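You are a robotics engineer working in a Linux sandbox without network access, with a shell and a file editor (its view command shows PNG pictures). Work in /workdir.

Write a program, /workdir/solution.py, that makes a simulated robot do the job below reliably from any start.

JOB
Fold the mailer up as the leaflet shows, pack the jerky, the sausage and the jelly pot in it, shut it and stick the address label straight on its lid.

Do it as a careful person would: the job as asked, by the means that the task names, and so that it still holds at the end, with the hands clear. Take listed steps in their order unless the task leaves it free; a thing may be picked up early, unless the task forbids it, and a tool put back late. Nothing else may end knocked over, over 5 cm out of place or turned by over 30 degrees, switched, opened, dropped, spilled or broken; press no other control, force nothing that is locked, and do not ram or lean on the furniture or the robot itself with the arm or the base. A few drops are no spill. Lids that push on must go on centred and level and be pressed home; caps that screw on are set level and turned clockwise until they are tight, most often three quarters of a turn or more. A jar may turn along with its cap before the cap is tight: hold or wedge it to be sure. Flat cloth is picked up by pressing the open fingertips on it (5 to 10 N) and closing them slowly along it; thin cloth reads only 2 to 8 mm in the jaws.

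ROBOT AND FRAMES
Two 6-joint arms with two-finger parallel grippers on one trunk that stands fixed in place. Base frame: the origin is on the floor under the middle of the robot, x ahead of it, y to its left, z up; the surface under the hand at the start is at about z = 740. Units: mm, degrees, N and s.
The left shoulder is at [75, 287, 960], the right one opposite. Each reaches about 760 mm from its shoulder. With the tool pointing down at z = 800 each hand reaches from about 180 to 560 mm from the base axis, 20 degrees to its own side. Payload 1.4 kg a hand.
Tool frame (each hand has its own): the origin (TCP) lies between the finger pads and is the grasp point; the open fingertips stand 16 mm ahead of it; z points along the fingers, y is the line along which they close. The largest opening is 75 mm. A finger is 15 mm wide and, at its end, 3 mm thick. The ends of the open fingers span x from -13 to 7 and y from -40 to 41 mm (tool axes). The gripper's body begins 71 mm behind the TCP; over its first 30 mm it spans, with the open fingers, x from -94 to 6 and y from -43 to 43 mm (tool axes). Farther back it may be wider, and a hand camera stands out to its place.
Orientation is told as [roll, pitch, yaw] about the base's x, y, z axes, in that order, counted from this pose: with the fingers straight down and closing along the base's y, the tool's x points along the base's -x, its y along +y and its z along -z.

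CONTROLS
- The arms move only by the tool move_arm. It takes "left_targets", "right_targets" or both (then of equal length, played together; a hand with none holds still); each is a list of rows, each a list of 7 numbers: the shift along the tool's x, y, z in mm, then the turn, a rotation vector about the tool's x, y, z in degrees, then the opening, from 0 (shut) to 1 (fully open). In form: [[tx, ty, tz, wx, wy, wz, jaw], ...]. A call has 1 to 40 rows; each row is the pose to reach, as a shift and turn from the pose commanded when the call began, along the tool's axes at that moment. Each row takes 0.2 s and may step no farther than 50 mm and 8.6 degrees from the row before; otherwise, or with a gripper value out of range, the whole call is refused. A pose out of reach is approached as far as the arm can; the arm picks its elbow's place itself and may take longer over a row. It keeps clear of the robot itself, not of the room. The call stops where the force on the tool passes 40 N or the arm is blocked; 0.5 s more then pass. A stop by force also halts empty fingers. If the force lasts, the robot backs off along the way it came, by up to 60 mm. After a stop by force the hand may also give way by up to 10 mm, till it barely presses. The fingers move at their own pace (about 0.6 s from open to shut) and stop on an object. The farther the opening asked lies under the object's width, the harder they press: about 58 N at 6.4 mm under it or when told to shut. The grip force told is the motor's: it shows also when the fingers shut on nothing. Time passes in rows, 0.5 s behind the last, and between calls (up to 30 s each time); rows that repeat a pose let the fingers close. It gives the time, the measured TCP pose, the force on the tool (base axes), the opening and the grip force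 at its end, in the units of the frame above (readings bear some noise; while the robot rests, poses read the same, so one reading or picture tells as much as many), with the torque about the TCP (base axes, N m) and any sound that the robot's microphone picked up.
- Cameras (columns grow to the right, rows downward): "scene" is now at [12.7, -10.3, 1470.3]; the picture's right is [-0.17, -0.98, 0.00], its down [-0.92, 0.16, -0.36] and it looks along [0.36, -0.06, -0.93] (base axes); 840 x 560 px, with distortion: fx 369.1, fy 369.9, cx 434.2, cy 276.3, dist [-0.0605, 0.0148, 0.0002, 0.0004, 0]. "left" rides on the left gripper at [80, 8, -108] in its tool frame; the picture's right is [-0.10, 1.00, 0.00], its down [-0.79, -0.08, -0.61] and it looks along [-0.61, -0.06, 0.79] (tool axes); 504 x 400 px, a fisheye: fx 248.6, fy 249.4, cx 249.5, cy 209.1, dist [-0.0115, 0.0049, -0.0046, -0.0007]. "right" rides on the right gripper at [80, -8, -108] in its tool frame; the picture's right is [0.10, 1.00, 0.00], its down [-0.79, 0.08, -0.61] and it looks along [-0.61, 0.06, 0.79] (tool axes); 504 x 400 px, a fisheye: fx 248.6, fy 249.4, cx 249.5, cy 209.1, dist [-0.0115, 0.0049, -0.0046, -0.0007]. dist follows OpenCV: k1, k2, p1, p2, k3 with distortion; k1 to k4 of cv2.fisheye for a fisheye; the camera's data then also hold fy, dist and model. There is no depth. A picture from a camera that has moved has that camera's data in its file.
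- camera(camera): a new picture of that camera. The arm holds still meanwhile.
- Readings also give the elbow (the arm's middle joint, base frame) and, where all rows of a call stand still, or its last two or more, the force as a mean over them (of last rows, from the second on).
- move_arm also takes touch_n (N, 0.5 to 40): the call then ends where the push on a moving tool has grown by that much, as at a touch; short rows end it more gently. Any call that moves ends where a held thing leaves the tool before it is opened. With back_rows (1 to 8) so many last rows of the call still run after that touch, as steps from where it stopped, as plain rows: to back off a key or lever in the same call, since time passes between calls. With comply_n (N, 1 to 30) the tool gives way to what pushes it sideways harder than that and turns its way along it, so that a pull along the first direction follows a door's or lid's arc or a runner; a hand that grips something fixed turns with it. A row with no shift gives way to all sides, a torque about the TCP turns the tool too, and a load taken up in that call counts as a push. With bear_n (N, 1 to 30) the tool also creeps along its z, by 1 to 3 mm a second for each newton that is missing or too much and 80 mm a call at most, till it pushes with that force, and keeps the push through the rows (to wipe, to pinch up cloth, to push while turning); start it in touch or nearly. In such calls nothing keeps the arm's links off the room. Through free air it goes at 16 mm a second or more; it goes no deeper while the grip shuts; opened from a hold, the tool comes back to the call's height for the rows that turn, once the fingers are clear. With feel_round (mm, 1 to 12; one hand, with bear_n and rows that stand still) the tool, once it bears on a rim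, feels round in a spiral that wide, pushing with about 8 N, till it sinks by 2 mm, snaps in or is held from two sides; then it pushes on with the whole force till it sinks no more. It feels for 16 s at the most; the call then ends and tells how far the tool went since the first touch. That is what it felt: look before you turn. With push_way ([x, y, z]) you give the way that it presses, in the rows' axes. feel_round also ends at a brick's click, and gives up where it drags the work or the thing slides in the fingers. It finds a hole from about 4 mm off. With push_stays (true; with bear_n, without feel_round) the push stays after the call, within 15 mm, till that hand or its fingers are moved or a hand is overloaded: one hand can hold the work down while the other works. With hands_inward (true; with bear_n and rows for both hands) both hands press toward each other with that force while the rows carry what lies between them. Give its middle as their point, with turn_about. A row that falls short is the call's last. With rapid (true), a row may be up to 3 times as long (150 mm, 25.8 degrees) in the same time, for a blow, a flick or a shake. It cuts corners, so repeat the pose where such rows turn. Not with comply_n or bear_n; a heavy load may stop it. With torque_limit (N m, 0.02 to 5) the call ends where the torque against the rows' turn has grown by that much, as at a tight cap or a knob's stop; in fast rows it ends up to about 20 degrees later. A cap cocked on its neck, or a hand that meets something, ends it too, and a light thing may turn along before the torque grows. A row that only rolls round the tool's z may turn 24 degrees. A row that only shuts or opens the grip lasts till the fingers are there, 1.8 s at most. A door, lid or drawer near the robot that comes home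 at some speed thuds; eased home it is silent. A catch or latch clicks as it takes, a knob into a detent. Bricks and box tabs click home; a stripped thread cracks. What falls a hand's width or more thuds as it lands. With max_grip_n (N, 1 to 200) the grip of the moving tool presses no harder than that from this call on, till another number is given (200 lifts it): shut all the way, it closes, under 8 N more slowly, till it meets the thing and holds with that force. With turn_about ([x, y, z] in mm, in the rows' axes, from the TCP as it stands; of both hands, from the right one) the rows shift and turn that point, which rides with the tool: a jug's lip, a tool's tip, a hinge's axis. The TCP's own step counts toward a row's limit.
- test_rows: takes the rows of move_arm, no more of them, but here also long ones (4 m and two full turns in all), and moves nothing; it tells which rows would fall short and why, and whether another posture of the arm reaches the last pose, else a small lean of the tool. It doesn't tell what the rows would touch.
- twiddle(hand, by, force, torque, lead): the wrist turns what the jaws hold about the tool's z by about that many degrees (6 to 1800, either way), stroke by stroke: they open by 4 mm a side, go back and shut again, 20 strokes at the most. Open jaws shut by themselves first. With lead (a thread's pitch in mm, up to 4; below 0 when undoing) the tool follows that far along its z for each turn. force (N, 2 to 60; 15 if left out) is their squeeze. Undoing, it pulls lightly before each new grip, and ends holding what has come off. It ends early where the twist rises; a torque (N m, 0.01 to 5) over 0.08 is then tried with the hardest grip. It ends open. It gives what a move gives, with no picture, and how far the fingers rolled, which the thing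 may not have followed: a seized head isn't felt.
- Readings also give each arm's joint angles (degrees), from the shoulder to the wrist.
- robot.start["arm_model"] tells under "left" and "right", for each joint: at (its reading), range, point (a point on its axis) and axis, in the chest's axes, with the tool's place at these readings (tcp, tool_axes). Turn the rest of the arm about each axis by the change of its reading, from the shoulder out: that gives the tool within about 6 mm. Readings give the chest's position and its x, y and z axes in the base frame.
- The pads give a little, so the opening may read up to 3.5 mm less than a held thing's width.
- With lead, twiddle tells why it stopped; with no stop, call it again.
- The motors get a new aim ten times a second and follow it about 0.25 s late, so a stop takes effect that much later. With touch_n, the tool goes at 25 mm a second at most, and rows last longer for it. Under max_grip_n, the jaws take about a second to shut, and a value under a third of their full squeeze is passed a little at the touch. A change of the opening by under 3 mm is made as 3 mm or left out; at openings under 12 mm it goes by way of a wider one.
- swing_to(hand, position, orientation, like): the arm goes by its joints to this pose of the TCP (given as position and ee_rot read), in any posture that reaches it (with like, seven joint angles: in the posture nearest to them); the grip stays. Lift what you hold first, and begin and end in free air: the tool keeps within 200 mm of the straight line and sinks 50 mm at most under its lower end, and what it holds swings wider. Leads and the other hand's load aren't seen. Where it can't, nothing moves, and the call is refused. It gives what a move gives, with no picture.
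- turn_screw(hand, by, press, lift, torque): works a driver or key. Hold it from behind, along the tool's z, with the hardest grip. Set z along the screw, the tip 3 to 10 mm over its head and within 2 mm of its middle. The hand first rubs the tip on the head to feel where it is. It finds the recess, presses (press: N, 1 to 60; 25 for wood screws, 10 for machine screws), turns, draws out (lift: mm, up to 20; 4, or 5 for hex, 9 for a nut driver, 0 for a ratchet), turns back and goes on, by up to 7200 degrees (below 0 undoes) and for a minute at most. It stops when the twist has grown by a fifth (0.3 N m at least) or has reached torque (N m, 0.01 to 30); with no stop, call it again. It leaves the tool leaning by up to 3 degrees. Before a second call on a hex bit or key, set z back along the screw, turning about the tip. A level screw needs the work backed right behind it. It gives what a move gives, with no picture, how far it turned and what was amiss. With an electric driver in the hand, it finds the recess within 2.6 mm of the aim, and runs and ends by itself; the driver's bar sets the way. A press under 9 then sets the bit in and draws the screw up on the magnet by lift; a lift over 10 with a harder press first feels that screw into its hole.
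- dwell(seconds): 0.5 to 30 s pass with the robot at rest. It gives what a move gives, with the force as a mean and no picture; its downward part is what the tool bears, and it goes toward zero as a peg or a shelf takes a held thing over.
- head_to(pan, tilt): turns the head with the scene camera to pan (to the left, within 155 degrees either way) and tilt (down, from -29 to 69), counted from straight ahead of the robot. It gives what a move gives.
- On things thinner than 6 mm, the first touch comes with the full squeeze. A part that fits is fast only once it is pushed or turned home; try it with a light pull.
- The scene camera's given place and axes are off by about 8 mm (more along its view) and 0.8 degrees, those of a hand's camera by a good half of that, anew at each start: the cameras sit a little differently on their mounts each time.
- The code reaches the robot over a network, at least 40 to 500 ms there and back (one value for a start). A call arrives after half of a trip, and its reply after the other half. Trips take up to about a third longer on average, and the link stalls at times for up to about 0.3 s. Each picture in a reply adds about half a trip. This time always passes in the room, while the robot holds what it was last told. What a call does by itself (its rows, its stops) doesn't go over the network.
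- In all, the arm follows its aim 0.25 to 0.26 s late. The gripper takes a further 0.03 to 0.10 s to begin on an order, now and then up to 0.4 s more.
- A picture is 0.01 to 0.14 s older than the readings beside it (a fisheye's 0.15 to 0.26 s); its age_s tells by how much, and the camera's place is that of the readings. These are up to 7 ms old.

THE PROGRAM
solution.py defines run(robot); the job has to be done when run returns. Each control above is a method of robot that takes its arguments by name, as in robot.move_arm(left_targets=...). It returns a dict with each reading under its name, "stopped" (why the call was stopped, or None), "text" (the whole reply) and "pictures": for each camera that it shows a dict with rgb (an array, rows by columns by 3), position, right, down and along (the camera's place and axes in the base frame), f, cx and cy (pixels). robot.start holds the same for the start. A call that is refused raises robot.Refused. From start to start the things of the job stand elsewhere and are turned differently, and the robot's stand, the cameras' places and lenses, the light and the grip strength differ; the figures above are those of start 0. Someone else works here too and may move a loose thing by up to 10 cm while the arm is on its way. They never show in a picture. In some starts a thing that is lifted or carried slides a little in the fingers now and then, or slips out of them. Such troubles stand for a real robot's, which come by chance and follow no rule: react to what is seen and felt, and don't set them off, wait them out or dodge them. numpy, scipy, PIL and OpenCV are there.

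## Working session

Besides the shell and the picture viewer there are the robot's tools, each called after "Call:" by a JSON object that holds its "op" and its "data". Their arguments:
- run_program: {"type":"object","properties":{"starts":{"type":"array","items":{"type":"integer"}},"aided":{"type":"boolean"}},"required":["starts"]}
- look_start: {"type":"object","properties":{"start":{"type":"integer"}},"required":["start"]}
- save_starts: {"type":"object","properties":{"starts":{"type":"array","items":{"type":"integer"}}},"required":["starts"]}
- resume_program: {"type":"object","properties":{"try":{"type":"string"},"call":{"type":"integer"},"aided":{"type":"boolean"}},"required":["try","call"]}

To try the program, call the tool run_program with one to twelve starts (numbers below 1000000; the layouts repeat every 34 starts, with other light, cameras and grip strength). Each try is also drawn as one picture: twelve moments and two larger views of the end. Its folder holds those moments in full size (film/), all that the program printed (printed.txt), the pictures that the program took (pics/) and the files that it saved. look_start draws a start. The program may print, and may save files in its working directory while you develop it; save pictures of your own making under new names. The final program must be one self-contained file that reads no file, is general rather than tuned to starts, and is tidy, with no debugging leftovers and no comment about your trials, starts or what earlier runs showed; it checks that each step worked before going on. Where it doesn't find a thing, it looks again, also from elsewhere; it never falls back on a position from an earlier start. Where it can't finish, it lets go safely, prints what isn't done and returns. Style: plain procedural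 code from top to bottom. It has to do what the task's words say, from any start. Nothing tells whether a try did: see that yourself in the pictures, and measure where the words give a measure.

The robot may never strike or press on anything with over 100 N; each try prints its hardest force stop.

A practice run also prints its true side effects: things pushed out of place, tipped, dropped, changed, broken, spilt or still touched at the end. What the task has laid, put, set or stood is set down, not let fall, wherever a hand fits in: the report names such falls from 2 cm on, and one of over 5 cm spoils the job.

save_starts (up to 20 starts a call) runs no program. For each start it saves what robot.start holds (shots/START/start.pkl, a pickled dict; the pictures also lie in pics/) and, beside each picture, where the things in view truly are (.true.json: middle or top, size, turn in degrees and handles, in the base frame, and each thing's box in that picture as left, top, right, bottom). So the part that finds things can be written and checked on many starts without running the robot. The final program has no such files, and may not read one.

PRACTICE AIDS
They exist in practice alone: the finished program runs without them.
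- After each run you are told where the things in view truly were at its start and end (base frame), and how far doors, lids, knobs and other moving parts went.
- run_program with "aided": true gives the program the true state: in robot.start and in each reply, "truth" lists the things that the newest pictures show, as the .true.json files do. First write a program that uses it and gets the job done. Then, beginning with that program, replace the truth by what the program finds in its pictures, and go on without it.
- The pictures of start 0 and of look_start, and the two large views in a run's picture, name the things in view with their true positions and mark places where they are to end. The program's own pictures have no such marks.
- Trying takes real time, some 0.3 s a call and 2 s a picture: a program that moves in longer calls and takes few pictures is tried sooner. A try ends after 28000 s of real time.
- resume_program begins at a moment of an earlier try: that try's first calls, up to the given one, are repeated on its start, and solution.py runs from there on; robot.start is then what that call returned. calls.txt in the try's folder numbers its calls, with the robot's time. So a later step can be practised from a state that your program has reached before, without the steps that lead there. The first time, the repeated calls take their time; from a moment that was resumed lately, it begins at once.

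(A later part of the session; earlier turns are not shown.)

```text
truly, at the start (base frame, mm): mailer middle [406.0, -83.0, 741.0], turned -65.0 degrees; jerky middle [456.0, 217.0, 750.0], turned 117.0 degrees; mailer inside top [410.0, -81.0, 743.0], turned -65.0 degrees; sausage middle [351.0, 306.0, 758.0], turned 87.0 degrees; jelly pot middle [439.0, 452.0, 759.0], turned -22.0 degrees; address label middle [381.0, -388.0, 815.0], turned -119.0 degrees; mailer front wall middle [319.0, -123.0, 741.0], turned to 0.0 degrees (shut 90.0, open 0.0); mailer left front ear middle [268.0, -9.0, 741.0], turned to -0.0 degrees (shut 90.0, open 0.0); mailer left outer wall middle [349.0, 40.0, 741.0], turned to 0.0 degrees (shut 90.0, open 0.0); mailer left inner wall middle [318.0, 108.0, 741.0], turned to 0.0 degrees (shut 90.0, open 0.0); mailer right front ear middle [372.0, -236.0, 741.0], turned to -0.0 degrees (shut 90.0, open 0.0); mailer left wall top middle [333.0, 75.0, 741.0], turned to 0.0 degrees (shut 90.0, open 0.0); mailer back wall middle [493.0, -43.0, 741.0], turned to -0.0 degrees (shut 90.0, open 0.0); mailer right outer wall middle [463.0, -206.0, 741.0], turned to 0.0 degrees (shut 90.0, open 0.0); mailer left back ear middle [440.0, 70.0, 741.0], turned to 0.0 degrees (shut 90.0, open 0.0); mailer right wall top middle [479.0, -240.0, 741.0], turned to 0.0 degrees (shut 90.0, open 0.0)
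truly, at the end (base frame, mm): address label middle [468.0, -53.0, 810.0], turned -86.0 degrees; label feeder middle [417.0, -408.0, 777.0], turned -119.0 degrees; mailer right wall top middle [471.0, -125.0, 811.0], turned to 85.4 degrees (shut 90.0, open 0.0); mailer right outer wall middle [472.0, -129.0, 776.0], turned to 89.6 degrees (shut 90.0, open 0.0); mailer right inner wall middle [471.0, -121.0, 777.0], turned to 93.9 degrees (shut 90.0, open 0.0); mailer left wall top middle [460.0, 70.0, 810.0], turned to 94.5 degrees (shut 90.0, open 0.0); mailer left outer wall middle [460.0, 73.0, 776.0], turned to 89.6 degrees (shut 90.0, open 0.0); mailer left inner wall middle [460.0, 66.0, 776.0], turned to 84.8 degrees (shut 90.0, open 0.0); mailer front wall middle [404.0, -31.0, 776.0], turned to 89.5 degrees (shut 90.0, open 0.0); mailer lid middle [466.0, -28.0, 808.0], turned to 91.5 degrees (shut 90.0, open 0.0)
truly, parts that move: mailer front wall turns from 90 (shut) to 0 (open) degrees: 0 at the start, 0 to 152.4 on the way, 89.5 at the end; mailer left front ear turns from 90 (shut) to 0 (open) degrees: -0 at the start, -49.7 to 150.2 on the way, 89.6 at the end; mailer left outer wall turns from 90 (shut) to 0 (open) degrees: 0 at the start, 0 to 90.3 on the way, 89.6 at the end; mailer left inner wall turns from 90 (shut) to 0 (open) degrees: 0 at the start, 0 to 106.3 on the way, 84.8 at the end; mailer right front ear turns from 90 (shut) to 0 (open) degrees: -0 at the start, -49.7 to 148.6 on the way, 89.6 at the end; mailer left wall top turns from 90 (shut) to 0 (open) degrees: 0 at the start, 0 to 98.4 on the way, 94.5 at the end; mailer back wall turns from 90 (shut) to 0 (open) degrees: -0 at the start, -0 to 147.3 on the way, 90.6 at the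 end; mailer right outer wall turns from 90 (shut) to 0 (open) degrees: 0 at the start, 0 to 90.4 on the way, 89.6 at the end
The mailer is folded, packed, shut and labelled.

start 75: the program ran to its end; ended at 1414 s after 779 calls; force stops 0; side effects: none; picture: runs/118_start75/film.png
truly, at the start (base frame, mm): mailer middle [341.0, -93.0, 741.0], turned -146.0 degrees; jerky middle [254.0, 141.0, 750.0], turned 149.0 degrees; mailer inside top [343.0, -96.0, 743.0], turned -146.0 degrees; sausage middle [542.0, 278.0, 758.0], turned -123.0 degrees; jelly pot middle [378.0, 250.0, 759.0], turned 4.0 degrees; address label middle [339.0, -471.0, 815.0], turned -78.0 degrees; mailer back wall middle [395.0, -172.0, 741.0], turned to -0.0 degrees (shut 90.0, open 0.0); mailer right back ear middle [291.0, -241.0, 741.0], turned to 0.0 degrees (shut 90.0, open 0.0); mailer lid middle [448.0, -250.0, 741.0], turned to -0.0 degrees (shut 90.0, open 0.0); mailer right outer wall middle [229.0, -169.0, 741.0], turned to -0.0 degrees (shut 90.0, open 0.0); mailer right lid wing middle [353.0, -315.0, 741.0], turned to 0.0 degrees (shut 90.0, open 0.0); mailer left back ear middle [498.0, -101.0, 741.0], turned to 0.0 degrees (shut 90.0, open 0.0); mailer right wall top middle [198.0, -190.0, 741.0], turned to 0.0 degrees (shut 90.0, open 0.0); mailer front wall middle [287.0, -14.0, 741.0], turned to 0.0 degrees (shut 90.0, open 0.0); mailer left outer wall middle [453.0, -16.0, 741.0], turned to 0.0 degrees (shut 90.0, open 0.0); mailer left lid wing middle [544.0, -186.0, 741.0], turned to 0.0 degrees (shut 90.0, open 0.0)
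truly, at the end (base frame, mm): address label middle [471.0, -51.0, 810.0], turned -86.0 degrees; label feeder middle [379.0, -463.0, 777.0], turned -78.0 degrees; mailer right wall top middle [473.0, -123.0, 810.0], turned to 94.5 degrees (shut 90.0, open 0.0); mailer right outer wall middle [473.0, -126.0, 776.0], turned to 89.6 degrees (shut 90.0, open 0.0); mailer right inner wall middle [473.0, -119.0, 776.0], turned to 84.9 degrees (shut 90.0, open 0.0); mailer left wall top middle [465.0, 73.0, 810.0], turned to 94.2 degrees (shut 90.0, open 0.0); mailer left outer wall middle [465.0, 76.0, 776.0], turned to 89.6 degrees (shut 90.0, open 0.0); mailer left inner wall middle [465.0, 69.0, 776.0], turned to 85.2 degrees (shut 90.0, open 0.0); mailer front wall middle [407.0, -28.0, 776.0], turned to 89.5 degrees (shut 90.0, open 0.0); mailer lid middle [470.0, -25.0, 808.0], turned to 91.5 degrees (shut 90.0, open 0.0); mailer back wall middle [530.0, -22.0, 776.0], turned to 90.7 degrees (shut 90.0, open 0.0); leaflet middle [763.0, 365.0, 873.0], turned -119.0 degrees
truly, parts that move: mailer back wall turns from 90 (shut) to 0 (open) degrees: -0 at the start, -0 to 153.4 on the way, 90.7 at the end; mailer right back ear turns from 90 (shut) to 0 (open) degrees: 0 at the start, -53.1 to 149.6 on the way, 89.5 at the end; mailer lid turns from 90 (shut) to 0 (open) degrees: -0 at the start, -68.3 to 91.5 on the way, 91.5 at the end; mailer right outer wall turns from 90 (shut) to 0 (open) degrees: -0 at the start, -0 to 90.2 on the way, 89.6 at the end; mailer right lid wing turns from 90 (shut) to 0 (open) degrees: 0 at the start, 0 to 118 on the way, 89.1 at the end; mailer left back ear turns from 90 (shut) to 0 (open) degrees: 0 at the start, -53.1 to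 147.3 on the way, 89.5 at the end; mailer right wall top turns from 90 (shut) to 0 (open) degrees: 0 at the start, 0 to 98.4 on the way, 94.5 at the end; mailer front wall turns from 90 (shut) to 0 (open) degrees: 0 at the start, 0 to 149.8 on the way, 89.5 at the end
The mailer is folded, packed, shut and labelled.

start 77: the program ran to its end; ended at 1262 s after 670 calls; force stops 0; side effects: none; picture: runs/118_start77/film.png
truly, at the start (base frame, mm): mailer middle [517.0, 17.0, 741.0], turned 119.0 degrees; jerky middle [211.0, 412.0, 750.0], turned 91.0 degrees; mailer inside top [514.0, 15.0, 743.0], turned 119.0 degrees; sausage middle [387.0, 369.0, 758.0], turned -44.0 degrees; jelly pot middle [311.0, 542.0, 759.0], turned -69.0 degrees; address label middle [492.0, -268.0, 815.0], turned -111.0 degrees; mailer right inner wall middle [413.0, 200.0, 741.0], turned to 0.0 degrees (shut 90.0, open 0.0); mailer right wall top middle [432.0, 168.0, 741.0], turned to 0.0 degrees (shut 90.0, open 0.0); mailer right outer wall middle [450.0, 135.0, 741.0], turned to 0.0 degrees (shut 90.0, open 0.0); label feeder middle [530.0, -282.0, 777.0], turned -111.0 degrees; mailer left lid wing middle [408.0, -178.0, 741.0], turned to 0.0 degrees (shut 90.0, open 0.0); mailer right back ear middle [373.0, 79.0, 741.0], turned to 0.0 degrees (shut 90.0, open 0.0); mailer right front ear middle [538.0, 172.0, 741.0], turned to -0.0 degrees (shut 90.0, open 0.0); mailer tuck flap middle [272.0, -122.0, 741.0], turned to -0.0 degrees (shut 90.0, open 0.0); mailer right lid wing middle [294.0, 23.0, 741.0], turned to 0.0 degrees (shut 90.0, open 0.0); mailer lid middle [351.0, -77.0, 741.0], turned to -0.0 degrees (shut 90.0, open 0.0)
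truly, at the end (base frame, mm): mailer middle [437.0, 235.0, 742.0], turned -112.0 degrees; jerky middle [211.0, 412.0, 750.0], turned 91.0 degrees; mailer inside top [441.0, 233.0, 743.0], turned -112.0 degrees; sausage middle [413.0, 592.0, 758.0], turned -29.0 degrees; jelly pot middle [311.0, 542.0, 759.0], turned -69.0 degrees; address label middle [492.0, -268.0, 815.0], turned -111.0 degrees; mailer left front ear middle [409.0, 375.0, 776.0], turned to -37.3 degrees (shut 90.0, open 0.0); mailer front wall middle [380.0, 258.0, 776.0], turned to 89.8 degrees (shut 90.0, open 0.0); mailer left lid wing middle [581.0, 300.0, 862.0], turned to 0.0 degrees (shut 90.0, open 0.0); mailer lid middle [537.0, 193.0, 861.0], turned to -12.7 degrees (shut 90.0, open 0.0); mailer left outer wall middle [488.0, 360.0, 742.0], turned to -0.1 degrees (shut 90.0, open 0.0); mailer left wall top middle [502.0, 395.0, 743.0], turned to 0.1 degrees (shut 90.0, open 0.0); label feeder middle [530.0, -282.0, 777.0], turned -111.0 degrees; mailer tuck flap middle [577.0, 177.0, 941.0], turned to -1.0 degrees (shut 90.0, open 0.0); mailer right front ear middle [365.0, 150.0, 775.0], turned to 74.2 degrees (shut 90.0, open 0.0); mailer back wall middle [502.0, 208.0, 775.0], turned to 74.5 degrees (shut 90.0, open 0.0)
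truly, parts that move: mailer right inner wall turns from 90 (shut) to 0 (open) degrees: 0 at the start, 0 to 96.1 on the way, 45.4 at the end; mailer right wall top turns from 90 (shut) to 0 (open) degrees: 0 at the start, -0.4 to 99 on the way, 16.4 at the end; mailer right outer wall turns from 90 (shut) to 0 (open) degrees: 0 at the start, -0.1 to 90.4 on the way, 9.3 at the end; mailer left lid wing turns from 90 (shut) to 0 (open) degrees: 0 at the start, 0 to 0.1 on the way, 0 at the end; mailer right back ear turns from 90 (shut) to 0 (open) degrees: 0 at the start, -48.5 to 151.9 on the way, 76.2 at the end; mailer right front ear turns from 90 (shut) to 0 (open) degrees: -0 at the start, -68.2 to 153.8 on the way, 74.2 at the end; mailer tuck flap turns from 90 (shut) to 0 (open) degrees: -0 at the start, -1.3 to 3.5 on the way, -1 at the end; mailer right lid wing turns from 90 (shut) to 0 (open) degrees: 0 at the start, -0.5 to 10.1 on the way, 1.4 at the end
Stopped: the right side could not be locked. Not done: locking the right side, folding in the left ears, locking the left side, packing the sausage, packing the jerky, packing the jelly pot, folding in the wings of the lid, folding in the tuck flap, shutting the lid, sticking the label on

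start 92: the program ran to its end; ended at 1287 s after 732 calls; force stops 0; side effects: none; picture: runs/118_start92/film.png
truly, at the start (base frame, mm): mailer middle [381.0, -169.0, 741.0], turned -79.0 degrees; jerky middle [488.0, 208.0, 750.0], turned 167.0 degrees; mailer inside top [385.0, -168.0, 743.0], turned -79.0 degrees; sausage middle [339.0, 181.0, 758.0], turned 168.0 degrees; jelly pot middle [477.0, 85.0, 759.0], turned -150.0 degrees; address label middle [319.0, -485.0, 815.0], turned -86.0 degrees; mailer front wall middle [287.0, -187.0, 741.0], turned to 0.0 degrees (shut 90.0, open 0.0); mailer right front ear middle [311.0, -309.0, 742.0], turned to -0.0 degrees (shut 90.0, open 0.0); mailer right outer wall middle [406.0, -302.0, 741.0], turned to -0.0 degrees (shut 90.0, open 0.0); mailer back wall middle [476.0, -151.0, 741.0], turned to 0.0 degrees (shut 90.0, open 0.0); mailer left front ear middle [265.0, -63.0, 741.0], turned to -0.0 degrees (shut 90.0, open 0.0); mailer left outer wall middle [357.0, -36.0, 741.0], turned to -0.0 degrees (shut 90.0, open 0.0); mailer right wall top middle [413.0, -339.0, 741.0], turned to 0.0 degrees (shut 90.0, open 0.0); mailer right back ear middle [497.0, -275.0, 741.0], turned to 0.0 degrees (shut 90.0, open 0.0); mailer left wall top middle [350.0, 1.0, 741.0], turned to 0.0 degrees (shut 90.0, open 0.0); mailer left back ear middle [452.0, -29.0, 741.0], turned to 0.0 degrees (shut 90.0, open 0.0)
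truly, at the end (base frame, mm): address label middle [319.0, -485.0, 815.0], turned -86.0 degrees; label feeder middle [360.0, -482.0, 777.0], turned -86.0 degrees; mailer right wall top middle [472.0, -127.0, 810.0], turned to 93.8 degrees (shut 90.0, open 0.0); mailer right outer wall middle [472.0, -130.0, 776.0], turned to 89.6 degrees (shut 90.0, open 0.0); mailer right inner wall middle [472.0, -123.0, 776.0], turned to 85.6 degrees (shut 90.0, open 0.0); mailer left wall top middle [465.0, 69.0, 810.0], turned to 94.6 degrees (shut 90.0, open 0.0); mailer left outer wall middle [465.0, 72.0, 776.0], turned to 89.6 degrees (shut 90.0, open 0.0); mailer left inner wall middle [465.0, 65.0, 776.0], turned to 84.8 degrees (shut 90.0, open 0.0); mailer front wall middle [407.0, -31.0, 776.0], turned to 89.8 degrees (shut 90.0, open 0.0); mailer lid middle [469.0, -29.0, 808.0], turned to 91.5 degrees (shut 90.0, open 0.0); mailer back wall middle [530.0, -27.0, 776.0], turned to 90.6 degrees (shut 90.0, open 0.0)
truly, parts that move: mailer front wall turns from 90 (shut) to 0 (open) degrees: 0 at the start, 0 to 155 on the way, 89.8 at the end; mailer right front ear turns from 90 (shut) to 0 (open) degrees: -0 at the start, -58.6 to 149.9 on the way, 89.5 at the end; mailer right outer wall turns from 90 (shut) to 0 (open) degrees: -0 at the start, -0 to 90.3 on the way, 89.6 at the end; mailer back wall turns from 90 (shut) to 0 (open) degrees: 0 at the start, 0 to 154.7 on the way, 90.6 at the end; mailer left front ear turns from 90 (shut) to 0 (open) degrees: -0 at the start, -58.6 to 147.7 on the way, 89.5 at the end; mailer left outer wall turns from 90 (shut) to 0 (open) degrees: -0 at the start, -0 to 90.4 on the way, 89.6 at the end; mailer right wall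 top turns from 90 (shut) to 0 (open) degrees: 0 at the start, 0 to 98.2 on the way, 93.8 at the end; mailer right back ear turns from 90 (shut) to 0 (open) degrees: 0 at the start, -57.4 to 147.3 on the way, 89.6 at the end
Stopped: the label could not be brought to the lid. Not done: sticking the label on

start 96: the program ran to its end; ended at 1419 s after 748 calls; force stops 0; side effects: none; picture: runs/118_start96/film.png
truly, at the start (base frame, mm): mailer middle [467.0, -41.0, 741.0], turned 94.0 degrees; jerky middle [257.0, 279.0, 750.0], turned 69.0 degrees; mailer inside top [463.0, -41.0, 743.0], turned 94.0 degrees; sausage middle [377.0, 320.0, 758.0], turned -63.0 degrees; jelly pot middle [552.0, 299.0, 759.0], turned -49.0 degrees; address label middle [485.0, -461.0, 815.0], turned -76.0 degrees; mailer right inner wall middle [454.0, 170.0, 741.0], turned to 0.0 degrees (shut 90.0, open 0.0); mailer right back ear middle [365.0, 78.0, 741.0], turned to 0.0 degrees (shut 90.0, open 0.0); mailer right wall top middle [456.0, 132.0, 741.0], turned to 0.0 degrees (shut 90.0, open 0.0); mailer right outer wall middle [459.0, 95.0, 741.0], turned to 0.0 degrees (shut 90.0, open 0.0); label feeder middle [525.0, -451.0, 777.0], turned -76.0 degrees; mailer right lid wing middle [269.0, 63.0, 741.0], turned to 0.0 degrees (shut 90.0, open 0.0); mailer right front ear middle [554.0, 90.0, 741.0], turned to -0.0 degrees (shut 90.0, open 0.0); mailer back wall middle [371.0, -47.0, 741.0], turned to -0.0 degrees (shut 90.0, open 0.0); mailer lid middle [277.0, -52.0, 741.0], turned to -0.0 degrees (shut 90.0, open 0.0); mailer left inner wall middle [480.0, -251.0, 741.0], turned to 0.0 degrees (shut 90.0, open 0.0)
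truly, at the end (base frame, mm): address label middle [472.0, -51.0, 810.0], turned -89.0 degrees; label feeder middle [525.0, -451.0, 777.0], turned -76.0 degrees; mailer right wall top middle [475.0, -123.0, 810.0], turned to 93.7 degrees (shut 90.0, open 0.0); mailer right outer wall middle [475.0, -127.0, 776.0], turned to 89.6 degrees (shut 90.0, open 0.0); mailer right inner wall middle [475.0, -120.0, 776.0], turned to 85.7 degrees (shut 90.0, open 0.0); mailer left wall top middle [469.0, 72.0, 810.0], turned to 94.7 degrees (shut 90.0, open 0.0); mailer left outer wall middle [469.0, 75.0, 776.0], turned to 89.6 degrees (shut 90.0, open 0.0); mailer left inner wall middle [469.0, 68.0, 776.0], turned to 84.7 degrees (shut 90.0, open 0.0); mailer front wall middle [410.0, -28.0, 776.0], turned to 89.6 degrees (shut 90.0, open 0.0); mailer tuck flap middle [414.0, -28.0, 775.0], turned to 88.1 degrees (shut 90.0, open 0.0); mailer lid middle [473.0, -26.0, 808.0], turned to 91.5 degrees (shut 90.0, open 0.0); mailer back wall middle [533.0, -24.0, 776.0], turned to 90.7 degrees (shut 90.0, open 0.0)
truly, parts that move: mailer right inner wall turns from 90 (shut) to 0 (open) degrees: 0 at the start, 0 to 109.4 on the way, 85.7 at the end; mailer right back ear turns from 90 (shut) to 0 (open) degrees: 0 at the start, -68.6 to 148.1 on the way, 89.6 at the end; mailer right wall top turns from 90 (shut) to 0 (open) degrees: 0 at the start, 0 to 98.6 on the way, 93.7 at the end; mailer right outer wall turns from 90 (shut) to 0 (open) degrees: 0 at the start, 0 to 90.3 on the way, 89.6 at the end; mailer right lid wing turns from 90 (shut) to 0 (open) degrees: 0 at the start, 0 to 116.8 on the way, 89.1 at the end; mailer right front ear turns from 90 (shut)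 to 0 (open) degrees: -0 at the start, -57.7 to 152.2 on the way, 89.6 at the end; mailer back wall turns from 90 (shut) to 0 (open) degrees: -0 at the start, -0 to 158.1 on the way, 90.7 at the end; mailer lid turns from 90 (shut) to 0 (open) degrees: -0 at the start, -71.3 to 91.5 on the way, 91.5 at the end
The mailer is folded, packed, shut and labelled.

start 99: the program ran to its end; ended at 1468 s after 762 calls; force stops 0; side effects: none; picture: runs/118_start99/film.png
truly, at the start (base frame, mm): mailer middle [457.0, 99.0, 741.0], turned -110.0 degrees; jerky middle [498.0, 506.0, 750.0], turned 81.0 degrees; mailer inside top [461.0, 98.0, 743.0], turned -110.0 degrees; sausage middle [473.0, 377.0, 758.0], turned 160.0 degrees; jelly pot middle [412.0, 509.0, 759.0], turned -9.0 degrees; address label middle [421.0, -286.0, 815.0], turned -117.0 degrees; label feeder middle [457.0, -304.0, 777.0], turned -117.0 degrees; mailer right inner wall middle [387.0, -99.0, 741.0], turned to 0.0 degrees (shut 90.0, open 0.0); mailer right wall top middle [399.0, -64.0, 741.0], turned to 0.0 degrees (shut 90.0, open 0.0); mailer right outer wall middle [412.0, -28.0, 741.0], turned to 0.0 degrees (shut 90.0, open 0.0); mailer right back ear middle [505.0, -50.0, 741.0], turned to 0.0 degrees (shut 90.0, open 0.0); mailer right front ear middle [326.0, 13.0, 741.0], turned to -0.0 degrees (shut 90.0, open 0.0)
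truly, at the end (base frame, mm): mailer middle [388.0, 224.0, 741.0], turned -100.0 degrees; jerky middle [520.0, 536.0, 750.0], turned 6.0 degrees; mailer inside top [392.0, 223.0, 743.0], turned -100.0 degrees; sausage middle [406.0, 612.0, 758.0], turned -169.0 degrees; jelly pot middle [581.0, 381.0, 759.0], turned 1.0 degrees; address label middle [421.0, -286.0, 815.0], turned -117.0 degrees; mailer left lid wing middle [505.0, 320.0, 865.0], turned to 0.0 degrees (shut 90.0, open 0.0); mailer left front ear middle [335.0, 356.0, 775.0], turned to -30.9 degrees (shut 90.0, open 0.0); mailer lid middle [485.0, 207.0, 865.0], turned to -11.7 degrees (shut 90.0, open 0.0); mailer tuck flap middle [519.0, 201.0, 948.0], turned to -1.1 degrees (shut 90.0, open 0.0); mailer front wall middle [328.0, 234.0, 776.0], turned to 91.1 degrees (shut 90.0, open 0.0); label feeder middle [457.0, -304.0, 777.0], turned -117.0 degrees; mailer left outer wall middle [412.0, 357.0, 742.0], turned to 0.2 degrees (shut 90.0, open 0.0); mailer left back ear middle [488.0, 331.0, 772.0], turned to -24.8 degrees (shut 90.0, open 0.0); mailer left wall top middle [418.0, 395.0, 742.0], turned to -0.0 degrees (shut 90.0, open 0.0); mailer left inner wall middle [425.0, 431.0, 742.0], turned to 0.0 degrees (shut 90.0, open 0.0)
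truly, parts that move: mailer right inner wall turns from 90 (shut) to 0 (open) degrees: 0 at the start, 0 to 15 on the way, 3.1 at the end; mailer right wall top turns from 90 (shut) to 0 (open) degrees: 0 at the start, 0 to 83.5 on the way, 33.5 at the end; mailer right outer wall turns from 90 (shut) to 0 (open) degrees: 0 at the start, -0.1 to 87 on the way, 10 at the end; mailer right back ear turns from 90 (shut) to 0 (open) degrees: 0 at the start, -47.8 to 154.2 on the way, 87.3 at the end; mailer right front ear turns from 90 (shut) to 0 (open) degrees: -0 at the start, -57.5 to 150.3 on the way, 81.7 at the end; mailer left front ear turns from 90 (shut) to 0 (open) degrees: -0 at the start, -57.5 to -0 on the way, -30.9 at the end; mailer left inner wall turns from 90 (shut) to 0 (open) degrees: 0 at the start, 0 to 0.1 on the way, 0 at the end; mailer left wall top turns from 90 (shut) to 0 (open) degrees: 0 at the start, -0.1 to 0.1 on the way, -0 at the end
Stopped: the right side could not be locked. Not done: locking the right side, folding in the left ears, locking the left side, packing the sausage, packing the jerky, packing the jelly pot, folding in the wings of the lid, folding in the tuck flap, shutting the lid, sticking the label on

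start 100: the program ran to its end; ended at 1582 s after 809 calls; force stops 0; side effects: none; picture: runs/118_start100/film.png
truly, at the start (base frame, mm): mailer middle [436.0, 2.0, 741.0], turned -131.0 degrees; jerky middle [381.0, 434.0, 750.0], turned 101.0 degrees; mailer inside top [439.0, 0.0, 743.0], turned -131.0 degrees; sausage middle [556.0, 266.0, 758.0], turned -154.0 degrees; jelly pot middle [275.0, 242.0, 759.0], turned 168.0 degrees; address label middle [535.0, -410.0, 815.0], turned -80.0 degrees; mailer right outer wall middle [347.0, -100.0, 741.0], turned to 0.0 degrees (shut 90.0, open 0.0); mailer right wall top middle [322.0, -129.0, 741.0], turned to 0.0 degrees (shut 90.0, open 0.0); mailer right front ear middle [282.0, -30.0, 741.0], turned to -0.0 degrees (shut 90.0, open 0.0); mailer right inner wall middle [298.0, -157.0, 741.0], turned to 0.0 degrees (shut 90.0, open 0.0); mailer right back ear middle [426.0, -154.0, 741.0], turned to 0.0 degrees (shut 90.0, open 0.0); mailer front wall middle [364.0, 65.0, 741.0], turned to 0.0 degrees (shut 90.0, open 0.0); mailer back wall middle [509.0, -61.0, 741.0], turned to -0.0 degrees (shut 90.0, open 0.0); mailer left front ear middle [446.0, 159.0, 741.0], turned to -0.0 degrees (shut 90.0, open 0.0); mailer right lid wing middle [505.0, -210.0, 741.0], turned to 0.0 degrees (shut 90.0, open 0.0); mailer lid middle [580.0, -122.0, 741.0], turned to -0.0 degrees (shut 90.0, open 0.0)
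truly, at the end (base frame, mm): address label middle [474.0, -45.0, 810.0], turned -86.0 degrees; label feeder middle [575.0, -403.0, 777.0], turned -80.0 degrees; mailer right wall top middle [478.0, -119.0, 811.0], turned to 86.2 degrees (shut 90.0, open 0.0); mailer right outer wall middle [478.0, -122.0, 776.0], turned to 89.6 degrees (shut 90.0, open 0.0); mailer right inner wall middle [478.0, -115.0, 777.0], turned to 93.2 degrees (shut 90.0, open 0.0); mailer left wall top middle [467.0, 76.0, 810.0], turned to 94.7 degrees (shut 90.0, open 0.0); mailer left outer wall middle [467.0, 80.0, 776.0], turned to 89.6 degrees (shut 90.0, open 0.0); mailer left inner wall middle [467.0, 73.0, 776.0], turned to 84.7 degrees (shut 90.0, open 0.0); mailer front wall middle [411.0, -25.0, 776.0], turned to 89.6 degrees (shut 90.0, open 0.0); mailer lid middle [473.0, -21.0, 808.0], turned to 91.5 degrees (shut 90.0, open 0.0); mailer back wall middle [533.0, -18.0, 776.0], turned to 90.7 degrees (shut 90.0, open 0.0)
truly, parts that move: mailer right outer wall turns from 90 (shut) to 0 (open) degrees: 0 at the start, 0 to 90.3 on the way, 89.6 at the end; mailer right wall top turns from 90 (shut) to 0 (open) degrees: 0 at the start, -0.1 to 86.4 on the way, 86.2 at the end; mailer right front ear turns from 90 (shut) to 0 (open) degrees: -0 at the start, -57.5 to 149.9 on the way, 89.5 at the end; mailer right inner wall turns from 90 (shut) to 0 (open) degrees: 0 at the start, 0 to 111 on the way, 93.2 at the end; mailer right back ear turns from 90 (shut) to 0 (open) degrees: 0 at the start, -60.3 to 151.4 on the way, 89.5 at the end; mailer front wall turns from 90 (shut) to 0 (open) degrees: 0 at the start, 0 to 154.7 on the way, 89.6 at the end; mailer back wall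 turns from 90 (shut) to 0 (open) degrees: -0 at the start, -0 to 155.5 on the way, 90.7 at the end; mailer left front ear turns from 90 (shut) to 0 (open) degrees: -0 at the start, -57.5 to 153.9 on the way, 89.5 at the end
The mailer is folded, packed, shut and labelled.

start 108: the program ran to its end; ended at 1264 s after 683 calls; force stops 1, the hardest at 72 N; side effects: none; picture: runs/118_start108/film.png
truly, at the start (base frame, mm): mailer middle [382.0, -46.0, 741.0], turned -109.0 degrees; jerky middle [618.0, 131.0, 750.0], turned -161.0 degrees; mailer inside top [386.0, -47.0, 743.0], turned -109.0 degrees; sausage middle [450.0, 289.0, 758.0], turned 162.0 degrees; jelly pot middle [629.0, 286.0, 759.0], turned -56.0 degrees; address label middle [522.0, -374.0, 815.0], turned -120.0 degrees; mailer front wall middle [292.0, -14.0, 741.0], turned to 0.0 degrees (shut 90.0, open 0.0); mailer right front ear middle [251.0, -132.0, 741.0], turned to -0.0 degrees (shut 90.0, open 0.0); mailer right outer wall middle [337.0, -174.0, 741.0], turned to 0.0 degrees (shut 90.0, open 0.0); mailer right wall top middle [324.0, -209.0, 741.0], turned to 0.0 degrees (shut 90.0, open 0.0); mailer back wall middle [473.0, -78.0, 741.0], turned to -0.0 degrees (shut 90.0, open 0.0); mailer right back ear middle [430.0, -195.0, 741.0], turned to 0.0 degrees (shut 90.0, open 0.0); mailer right inner wall middle [312.0, -245.0, 741.0], turned to 0.0 degrees (shut 90.0, open 0.0); mailer left front ear middle [334.0, 104.0, 741.0], turned to -0.0 degrees (shut 90.0, open 0.0); mailer left outer wall middle [427.0, 82.0, 741.0], turned to 0.0 degrees (shut 90.0, open 0.0); mailer left back ear middle [513.0, 41.0, 741.0], turned to 0.0 degrees (shut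 90.0, open 0.0)
truly, at the end (base frame, mm): mailer middle [422.0, 206.0, 741.0], turned -77.0 degrees; jerky middle [327.0, 512.0, 750.0], turned -117.0 degrees; mailer inside top [426.0, 207.0, 743.0], turned -77.0 degrees; sausage middle [549.0, 529.0, 758.0], turned 139.0 degrees; jelly pot middle [561.0, 322.0, 759.0], turned -56.0 degrees; address label middle [522.0, -374.0, 815.0], turned -120.0 degrees; mailer left lid wing middle [470.0, 336.0, 870.0], turned to 0.1 degrees (shut 90.0, open 0.0); mailer tuck flap middle [515.0, 228.0, 958.0], turned to -1.4 degrees (shut 90.0, open 0.0); mailer left front ear middle [322.0, 308.0, 775.0], turned to -27.2 degrees (shut 90.0, open 0.0); mailer lid middle [497.0, 224.0, 869.0], turned to -8.0 degrees (shut 90.0, open 0.0); mailer left back ear middle [466.0, 343.0, 774.0], turned to -23.0 degrees (shut 90.0, open 0.0); mailer left wall top middle [382.0, 375.0, 742.0], turned to 0.0 degrees (shut 90.0, open 0.0); mailer left outer wall middle [391.0, 338.0, 742.0], turned to 0.0 degrees (shut 90.0, open 0.0); mailer left inner wall middle [374.0, 411.0, 742.0], turned to -0.0 degrees (shut 90.0, open 0.0); mailer front wall middle [363.0, 192.0, 776.0], turned to 90.7 degrees (shut 90.0, open 0.0); mailer back wall middle [484.0, 221.0, 776.0], turned to 86.9 degrees (shut 90.0, open 0.0)
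truly, parts that move: mailer front wall turns from 90 (shut) to 0 (open) degrees: 0 at the start, 0 to 156.1 on the way, 90.7 at the end; mailer right front ear turns from 90 (shut) to 0 (open) degrees: -0 at the start, -61.8 to 151.4 on the way, 79.4 at the end; mailer right outer wall turns from 90 (shut) to 0 (open) degrees: 0 at the start, 0 to 90.4 on the way, 9.9 at the end; mailer right wall top turns from 90 (shut) to 0 (open) degrees: 0 at the start, 0 to 76 on the way, 31.9 at the end; mailer back wall turns from 90 (shut) to 0 (open) degrees: -0 at the start, -0.1 to 151.5 on the way, 86.9 at the end; mailer right back ear turns from 90 (shut) to 0 (open) degrees: 0 at the start, -46.3 to 148.2 on the way, 86.7 at the end; mailer right inner wall turns from 90 (shut) to 0 (open) degrees: 0 at the start, 0 to 31.9 on the way, 12.2 at the end; mailer left front ear turns from 90 (shut) to 0 (open) degrees: -0 at the start, -61.8 to -0 on the way, -27.2 at the end
Stopped: the right side could not be locked. Not done: locking the right side, folding in the left ears, locking the left side, packing the sausage, packing the jerky, packing the jelly pot, folding in the wings of the lid, folding in the tuck flap, shutting the lid, sticking the label on

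start 123: the program ran to its end; ended at 1292 s after 746 calls; force stops 0; side effects: none; picture: runs/118_start123/film.png
truly, at the start (base frame, mm): mailer middle [424.0, -78.0, 741.0], turned 40.0 degrees; jerky middle [461.0, 417.0, 750.0], turned -82.0 degrees; mailer inside top [421.0, -74.0, 743.0], turned 40.0 degrees; sausage middle [371.0, 245.0, 758.0], turned -105.0 degrees; jelly pot middle [353.0, 379.0, 759.0], turned -138.0 degrees; address label middle [449.0, -419.0, 815.0], turned -89.0 degrees; mailer left back ear middle [267.0, -85.0, 741.0], turned to 0.0 degrees (shut 90.0, open 0.0); mailer left outer wall middle [320.0, -165.0, 741.0], turned to 0.0 degrees (shut 90.0, open 0.0); mailer back wall middle [362.0, -4.0, 741.0], turned to -0.0 degrees (shut 90.0, open 0.0); mailer left wall top middle [291.0, -189.0, 741.0], turned to 0.0 degrees (shut 90.0, open 0.0); mailer left lid wing middle [213.0, -5.0, 741.0], turned to 0.0 degrees (shut 90.0, open 0.0); mailer left inner wall middle [262.0, -213.0, 741.0], turned to 0.0 degrees (shut 90.0, open 0.0); mailer lid middle [301.0, 68.0, 741.0], turned to -0.0 degrees (shut 90.0, open 0.0); mailer left front ear middle [389.0, -230.0, 741.0], turned to -0.0 degrees (shut 90.0, open 0.0); mailer front wall middle [485.0, -151.0, 741.0], turned to 0.0 degrees (shut 90.0, open 0.0); mailer right back ear middle [459.0, 75.0, 741.0], turned to 0.0 degrees (shut 90.0, open 0.0)
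truly, at the end (base frame, mm): address label middle [466.0, -49.0, 810.0], turned -89.0 degrees; label feeder middle [490.0, -418.0, 777.0], turned -89.0 degrees; mailer right wall top middle [467.0, -122.0, 810.0], turned to 94.1 degrees (shut 90.0, open 0.0); mailer right outer wall middle [467.0, -125.0, 776.0], turned to 89.6 degrees (shut 90.0, open 0.0); mailer right inner wall middle [467.0, -118.0, 776.0], turned to 85.3 degrees (shut 90.0, open 0.0); mailer left wall top middle [460.0, 74.0, 810.0], turned to 94.7 degrees (shut 90.0, open 0.0); mailer left outer wall middle [460.0, 77.0, 776.0], turned to 89.6 degrees (shut 90.0, open 0.0); mailer left inner wall middle [460.0, 70.0, 776.0], turned to 84.7 degrees (shut 90.0, open 0.0); mailer front wall middle [402.0, -26.0, 776.0], turned to 89.4 degrees (shut 90.0, open 0.0); mailer lid middle [464.0, -24.0, 808.0], turned to 91.5 degrees (shut 90.0, open 0.0)
truly, parts that move: mailer left back ear turns from 90 (shut) to 0 (open) degrees: 0 at the start, -60.9 to 151.6 on the way, 89.6 at the end; mailer left outer wall turns from 90 (shut) to 0 (open) degrees: 0 at the start, 0 to 90.4 on the way, 89.6 at the end; mailer back wall turns from 90 (shut) to 0 (open) degrees: -0 at the start, -0 to 155.7 on the way, 90.7 at the end; mailer left wall top turns from 90 (shut) to 0 (open) degrees: 0 at the start, 0 to 99 on the way, 94.7 at the end; mailer left lid wing turns from 90 (shut) to 0 (open) degrees: 0 at the start, 0 to 116.7 on the way, 89.1 at the end; mailer left inner wall turns from 90 (shut) to 0 (open) degrees: 0 at the start, 0 to 104.1 on the way, 84.7 at the end; mailer lid turns from 90 (shut) to 0 (open) degrees: -0 at the start, -69.9 to 91.5 on the way, 91.5 at the end; mailer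 left front ear turns from 90 (shut) to 0 (open) degrees: -0 at the start, -63.3 to 153.5 on the way, 89.5 at the end
The mailer is folded, packed, shut and labelled.
```

```bash
cd /workdir; for s in 77 99 108 92; do python dev/v.py 118_start$s -n 1 -o tmp; done; cat dev/mont.py
```

```text
/workdir/runs/118_start77 112l 114r 120s 122l 124r 130s 132l 134r 182s 184r 216s 218l 220r 262s 264l 296s 298l 300r 310s 312l 314r 323s 325l 327r 336s 338l 340r 387s 389r 407s 409r 446s 448r 495s 497l 499r 500s 502l 504r 526s 528r 566s 568l 570r 571s 573l 575r 597s 599r 638s 640l 642r 643s 645l 647r 669s 671r 710s 712l 714r
/workdir/runs/118_start99 221l 223r 228s 230l 232r 237s 239l 241r 246s 248l 250r 294s 296r 327s 329l 331r 371s 373l 403s 405l 407r 417s 419l 421r 430s 432l 434r 481s 483r 501s 503r 542s 544r 588s 590l 592r 593s 595l 597r 619s 621r 660s 662l 664r 665s 667l 669r 690s 692r 731s 733l 735r 736s 738l 740r 761s 763r 802s 804l 806r
/workdir/runs/118_start108 135l 137r 143s 145l 147r 153s 155l 157r 163s 165l 167r 211s 213r 245s 247l 249r 292s 294l 326s 328l 330r 340s 342l 344r 353s 355l 357r 404s 406r 424s 426r 460s 462r 505s 507l 509r 510s 512l 514r 536s 538r 580s 582l 584r 585s 587l 589r 611s 613r 652s 654l 656r 657s 659l 661r 682s 684r 727s 729l 731r
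/workdir/runs/118_start92 251r 292s 294l 326s 328l 330r 340s 342l 344r 353s 355l 357r 404s 406r 424s 426r 461s 463r 482s 484l 486r 533s 535l 569s 571l 589s 591l 593r 596l 611s 613l 616l 631s 633l 636l 651s 653l 670s 672l 674r 686s 688l 690r 700s 702l 704r 737s 739l 741r 746s 748l 749s 753r 755s 760r 762s 767r 769s 774r 776s
import cv2,numpy as np,sys
def mont(ims,cols,w=None,labels=None):
    if w: ims=[cv2.resize(i,(w,int(i.shape[0]*w/i.shape[1])),interpolation=cv2.INTER_AREA if w<i.shape[1] else cv2.INTER_CUBIC) for i in ims]
    H=max(i.shape[0] for i in ims);W=max(i.shape[1] for i in ims)
    rows=(len(ims)+cols-1)//cols
    o=np.zeros((rows*H,cols*W,3),np.uint8)
    for k,i in enumerate(ims):
        r,c=divmod(k,cols); o[r*H:r*H+i.shape[0],c*W:c*W+i.shape[1]]=i
        if labels: cv2.putText(o,str(labels[k]),(c*W+5,r*H+18),0,0.6,(0,255,255),2)
    return o
```

```bash
cd /workdir; python dev/v.py 118_start77 -i 407,446,448,495,500,526,566,571,597 -k 3 -w 500 --crop 150,90,640,400 -o a >/dev/null; python dev/v.py 118_start99 -i 501,542,544,588,593,619,660,665,690 -k 3 -w 500 --crop 150,90,640,400 -o b >/dev/null; python dev/v.py 118_start108 -i 424,460,462,505,510,536,580,585,611 -k 3 -w 500 --crop 150,90,640,400 -o c > /dev/null; python dev/v.py 118_start92 -i 749,753,755,760,762,767 -k 3 -w 500 --crop 400,150,800,450 -o d >/dev/null
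```

```text
(no output)
```

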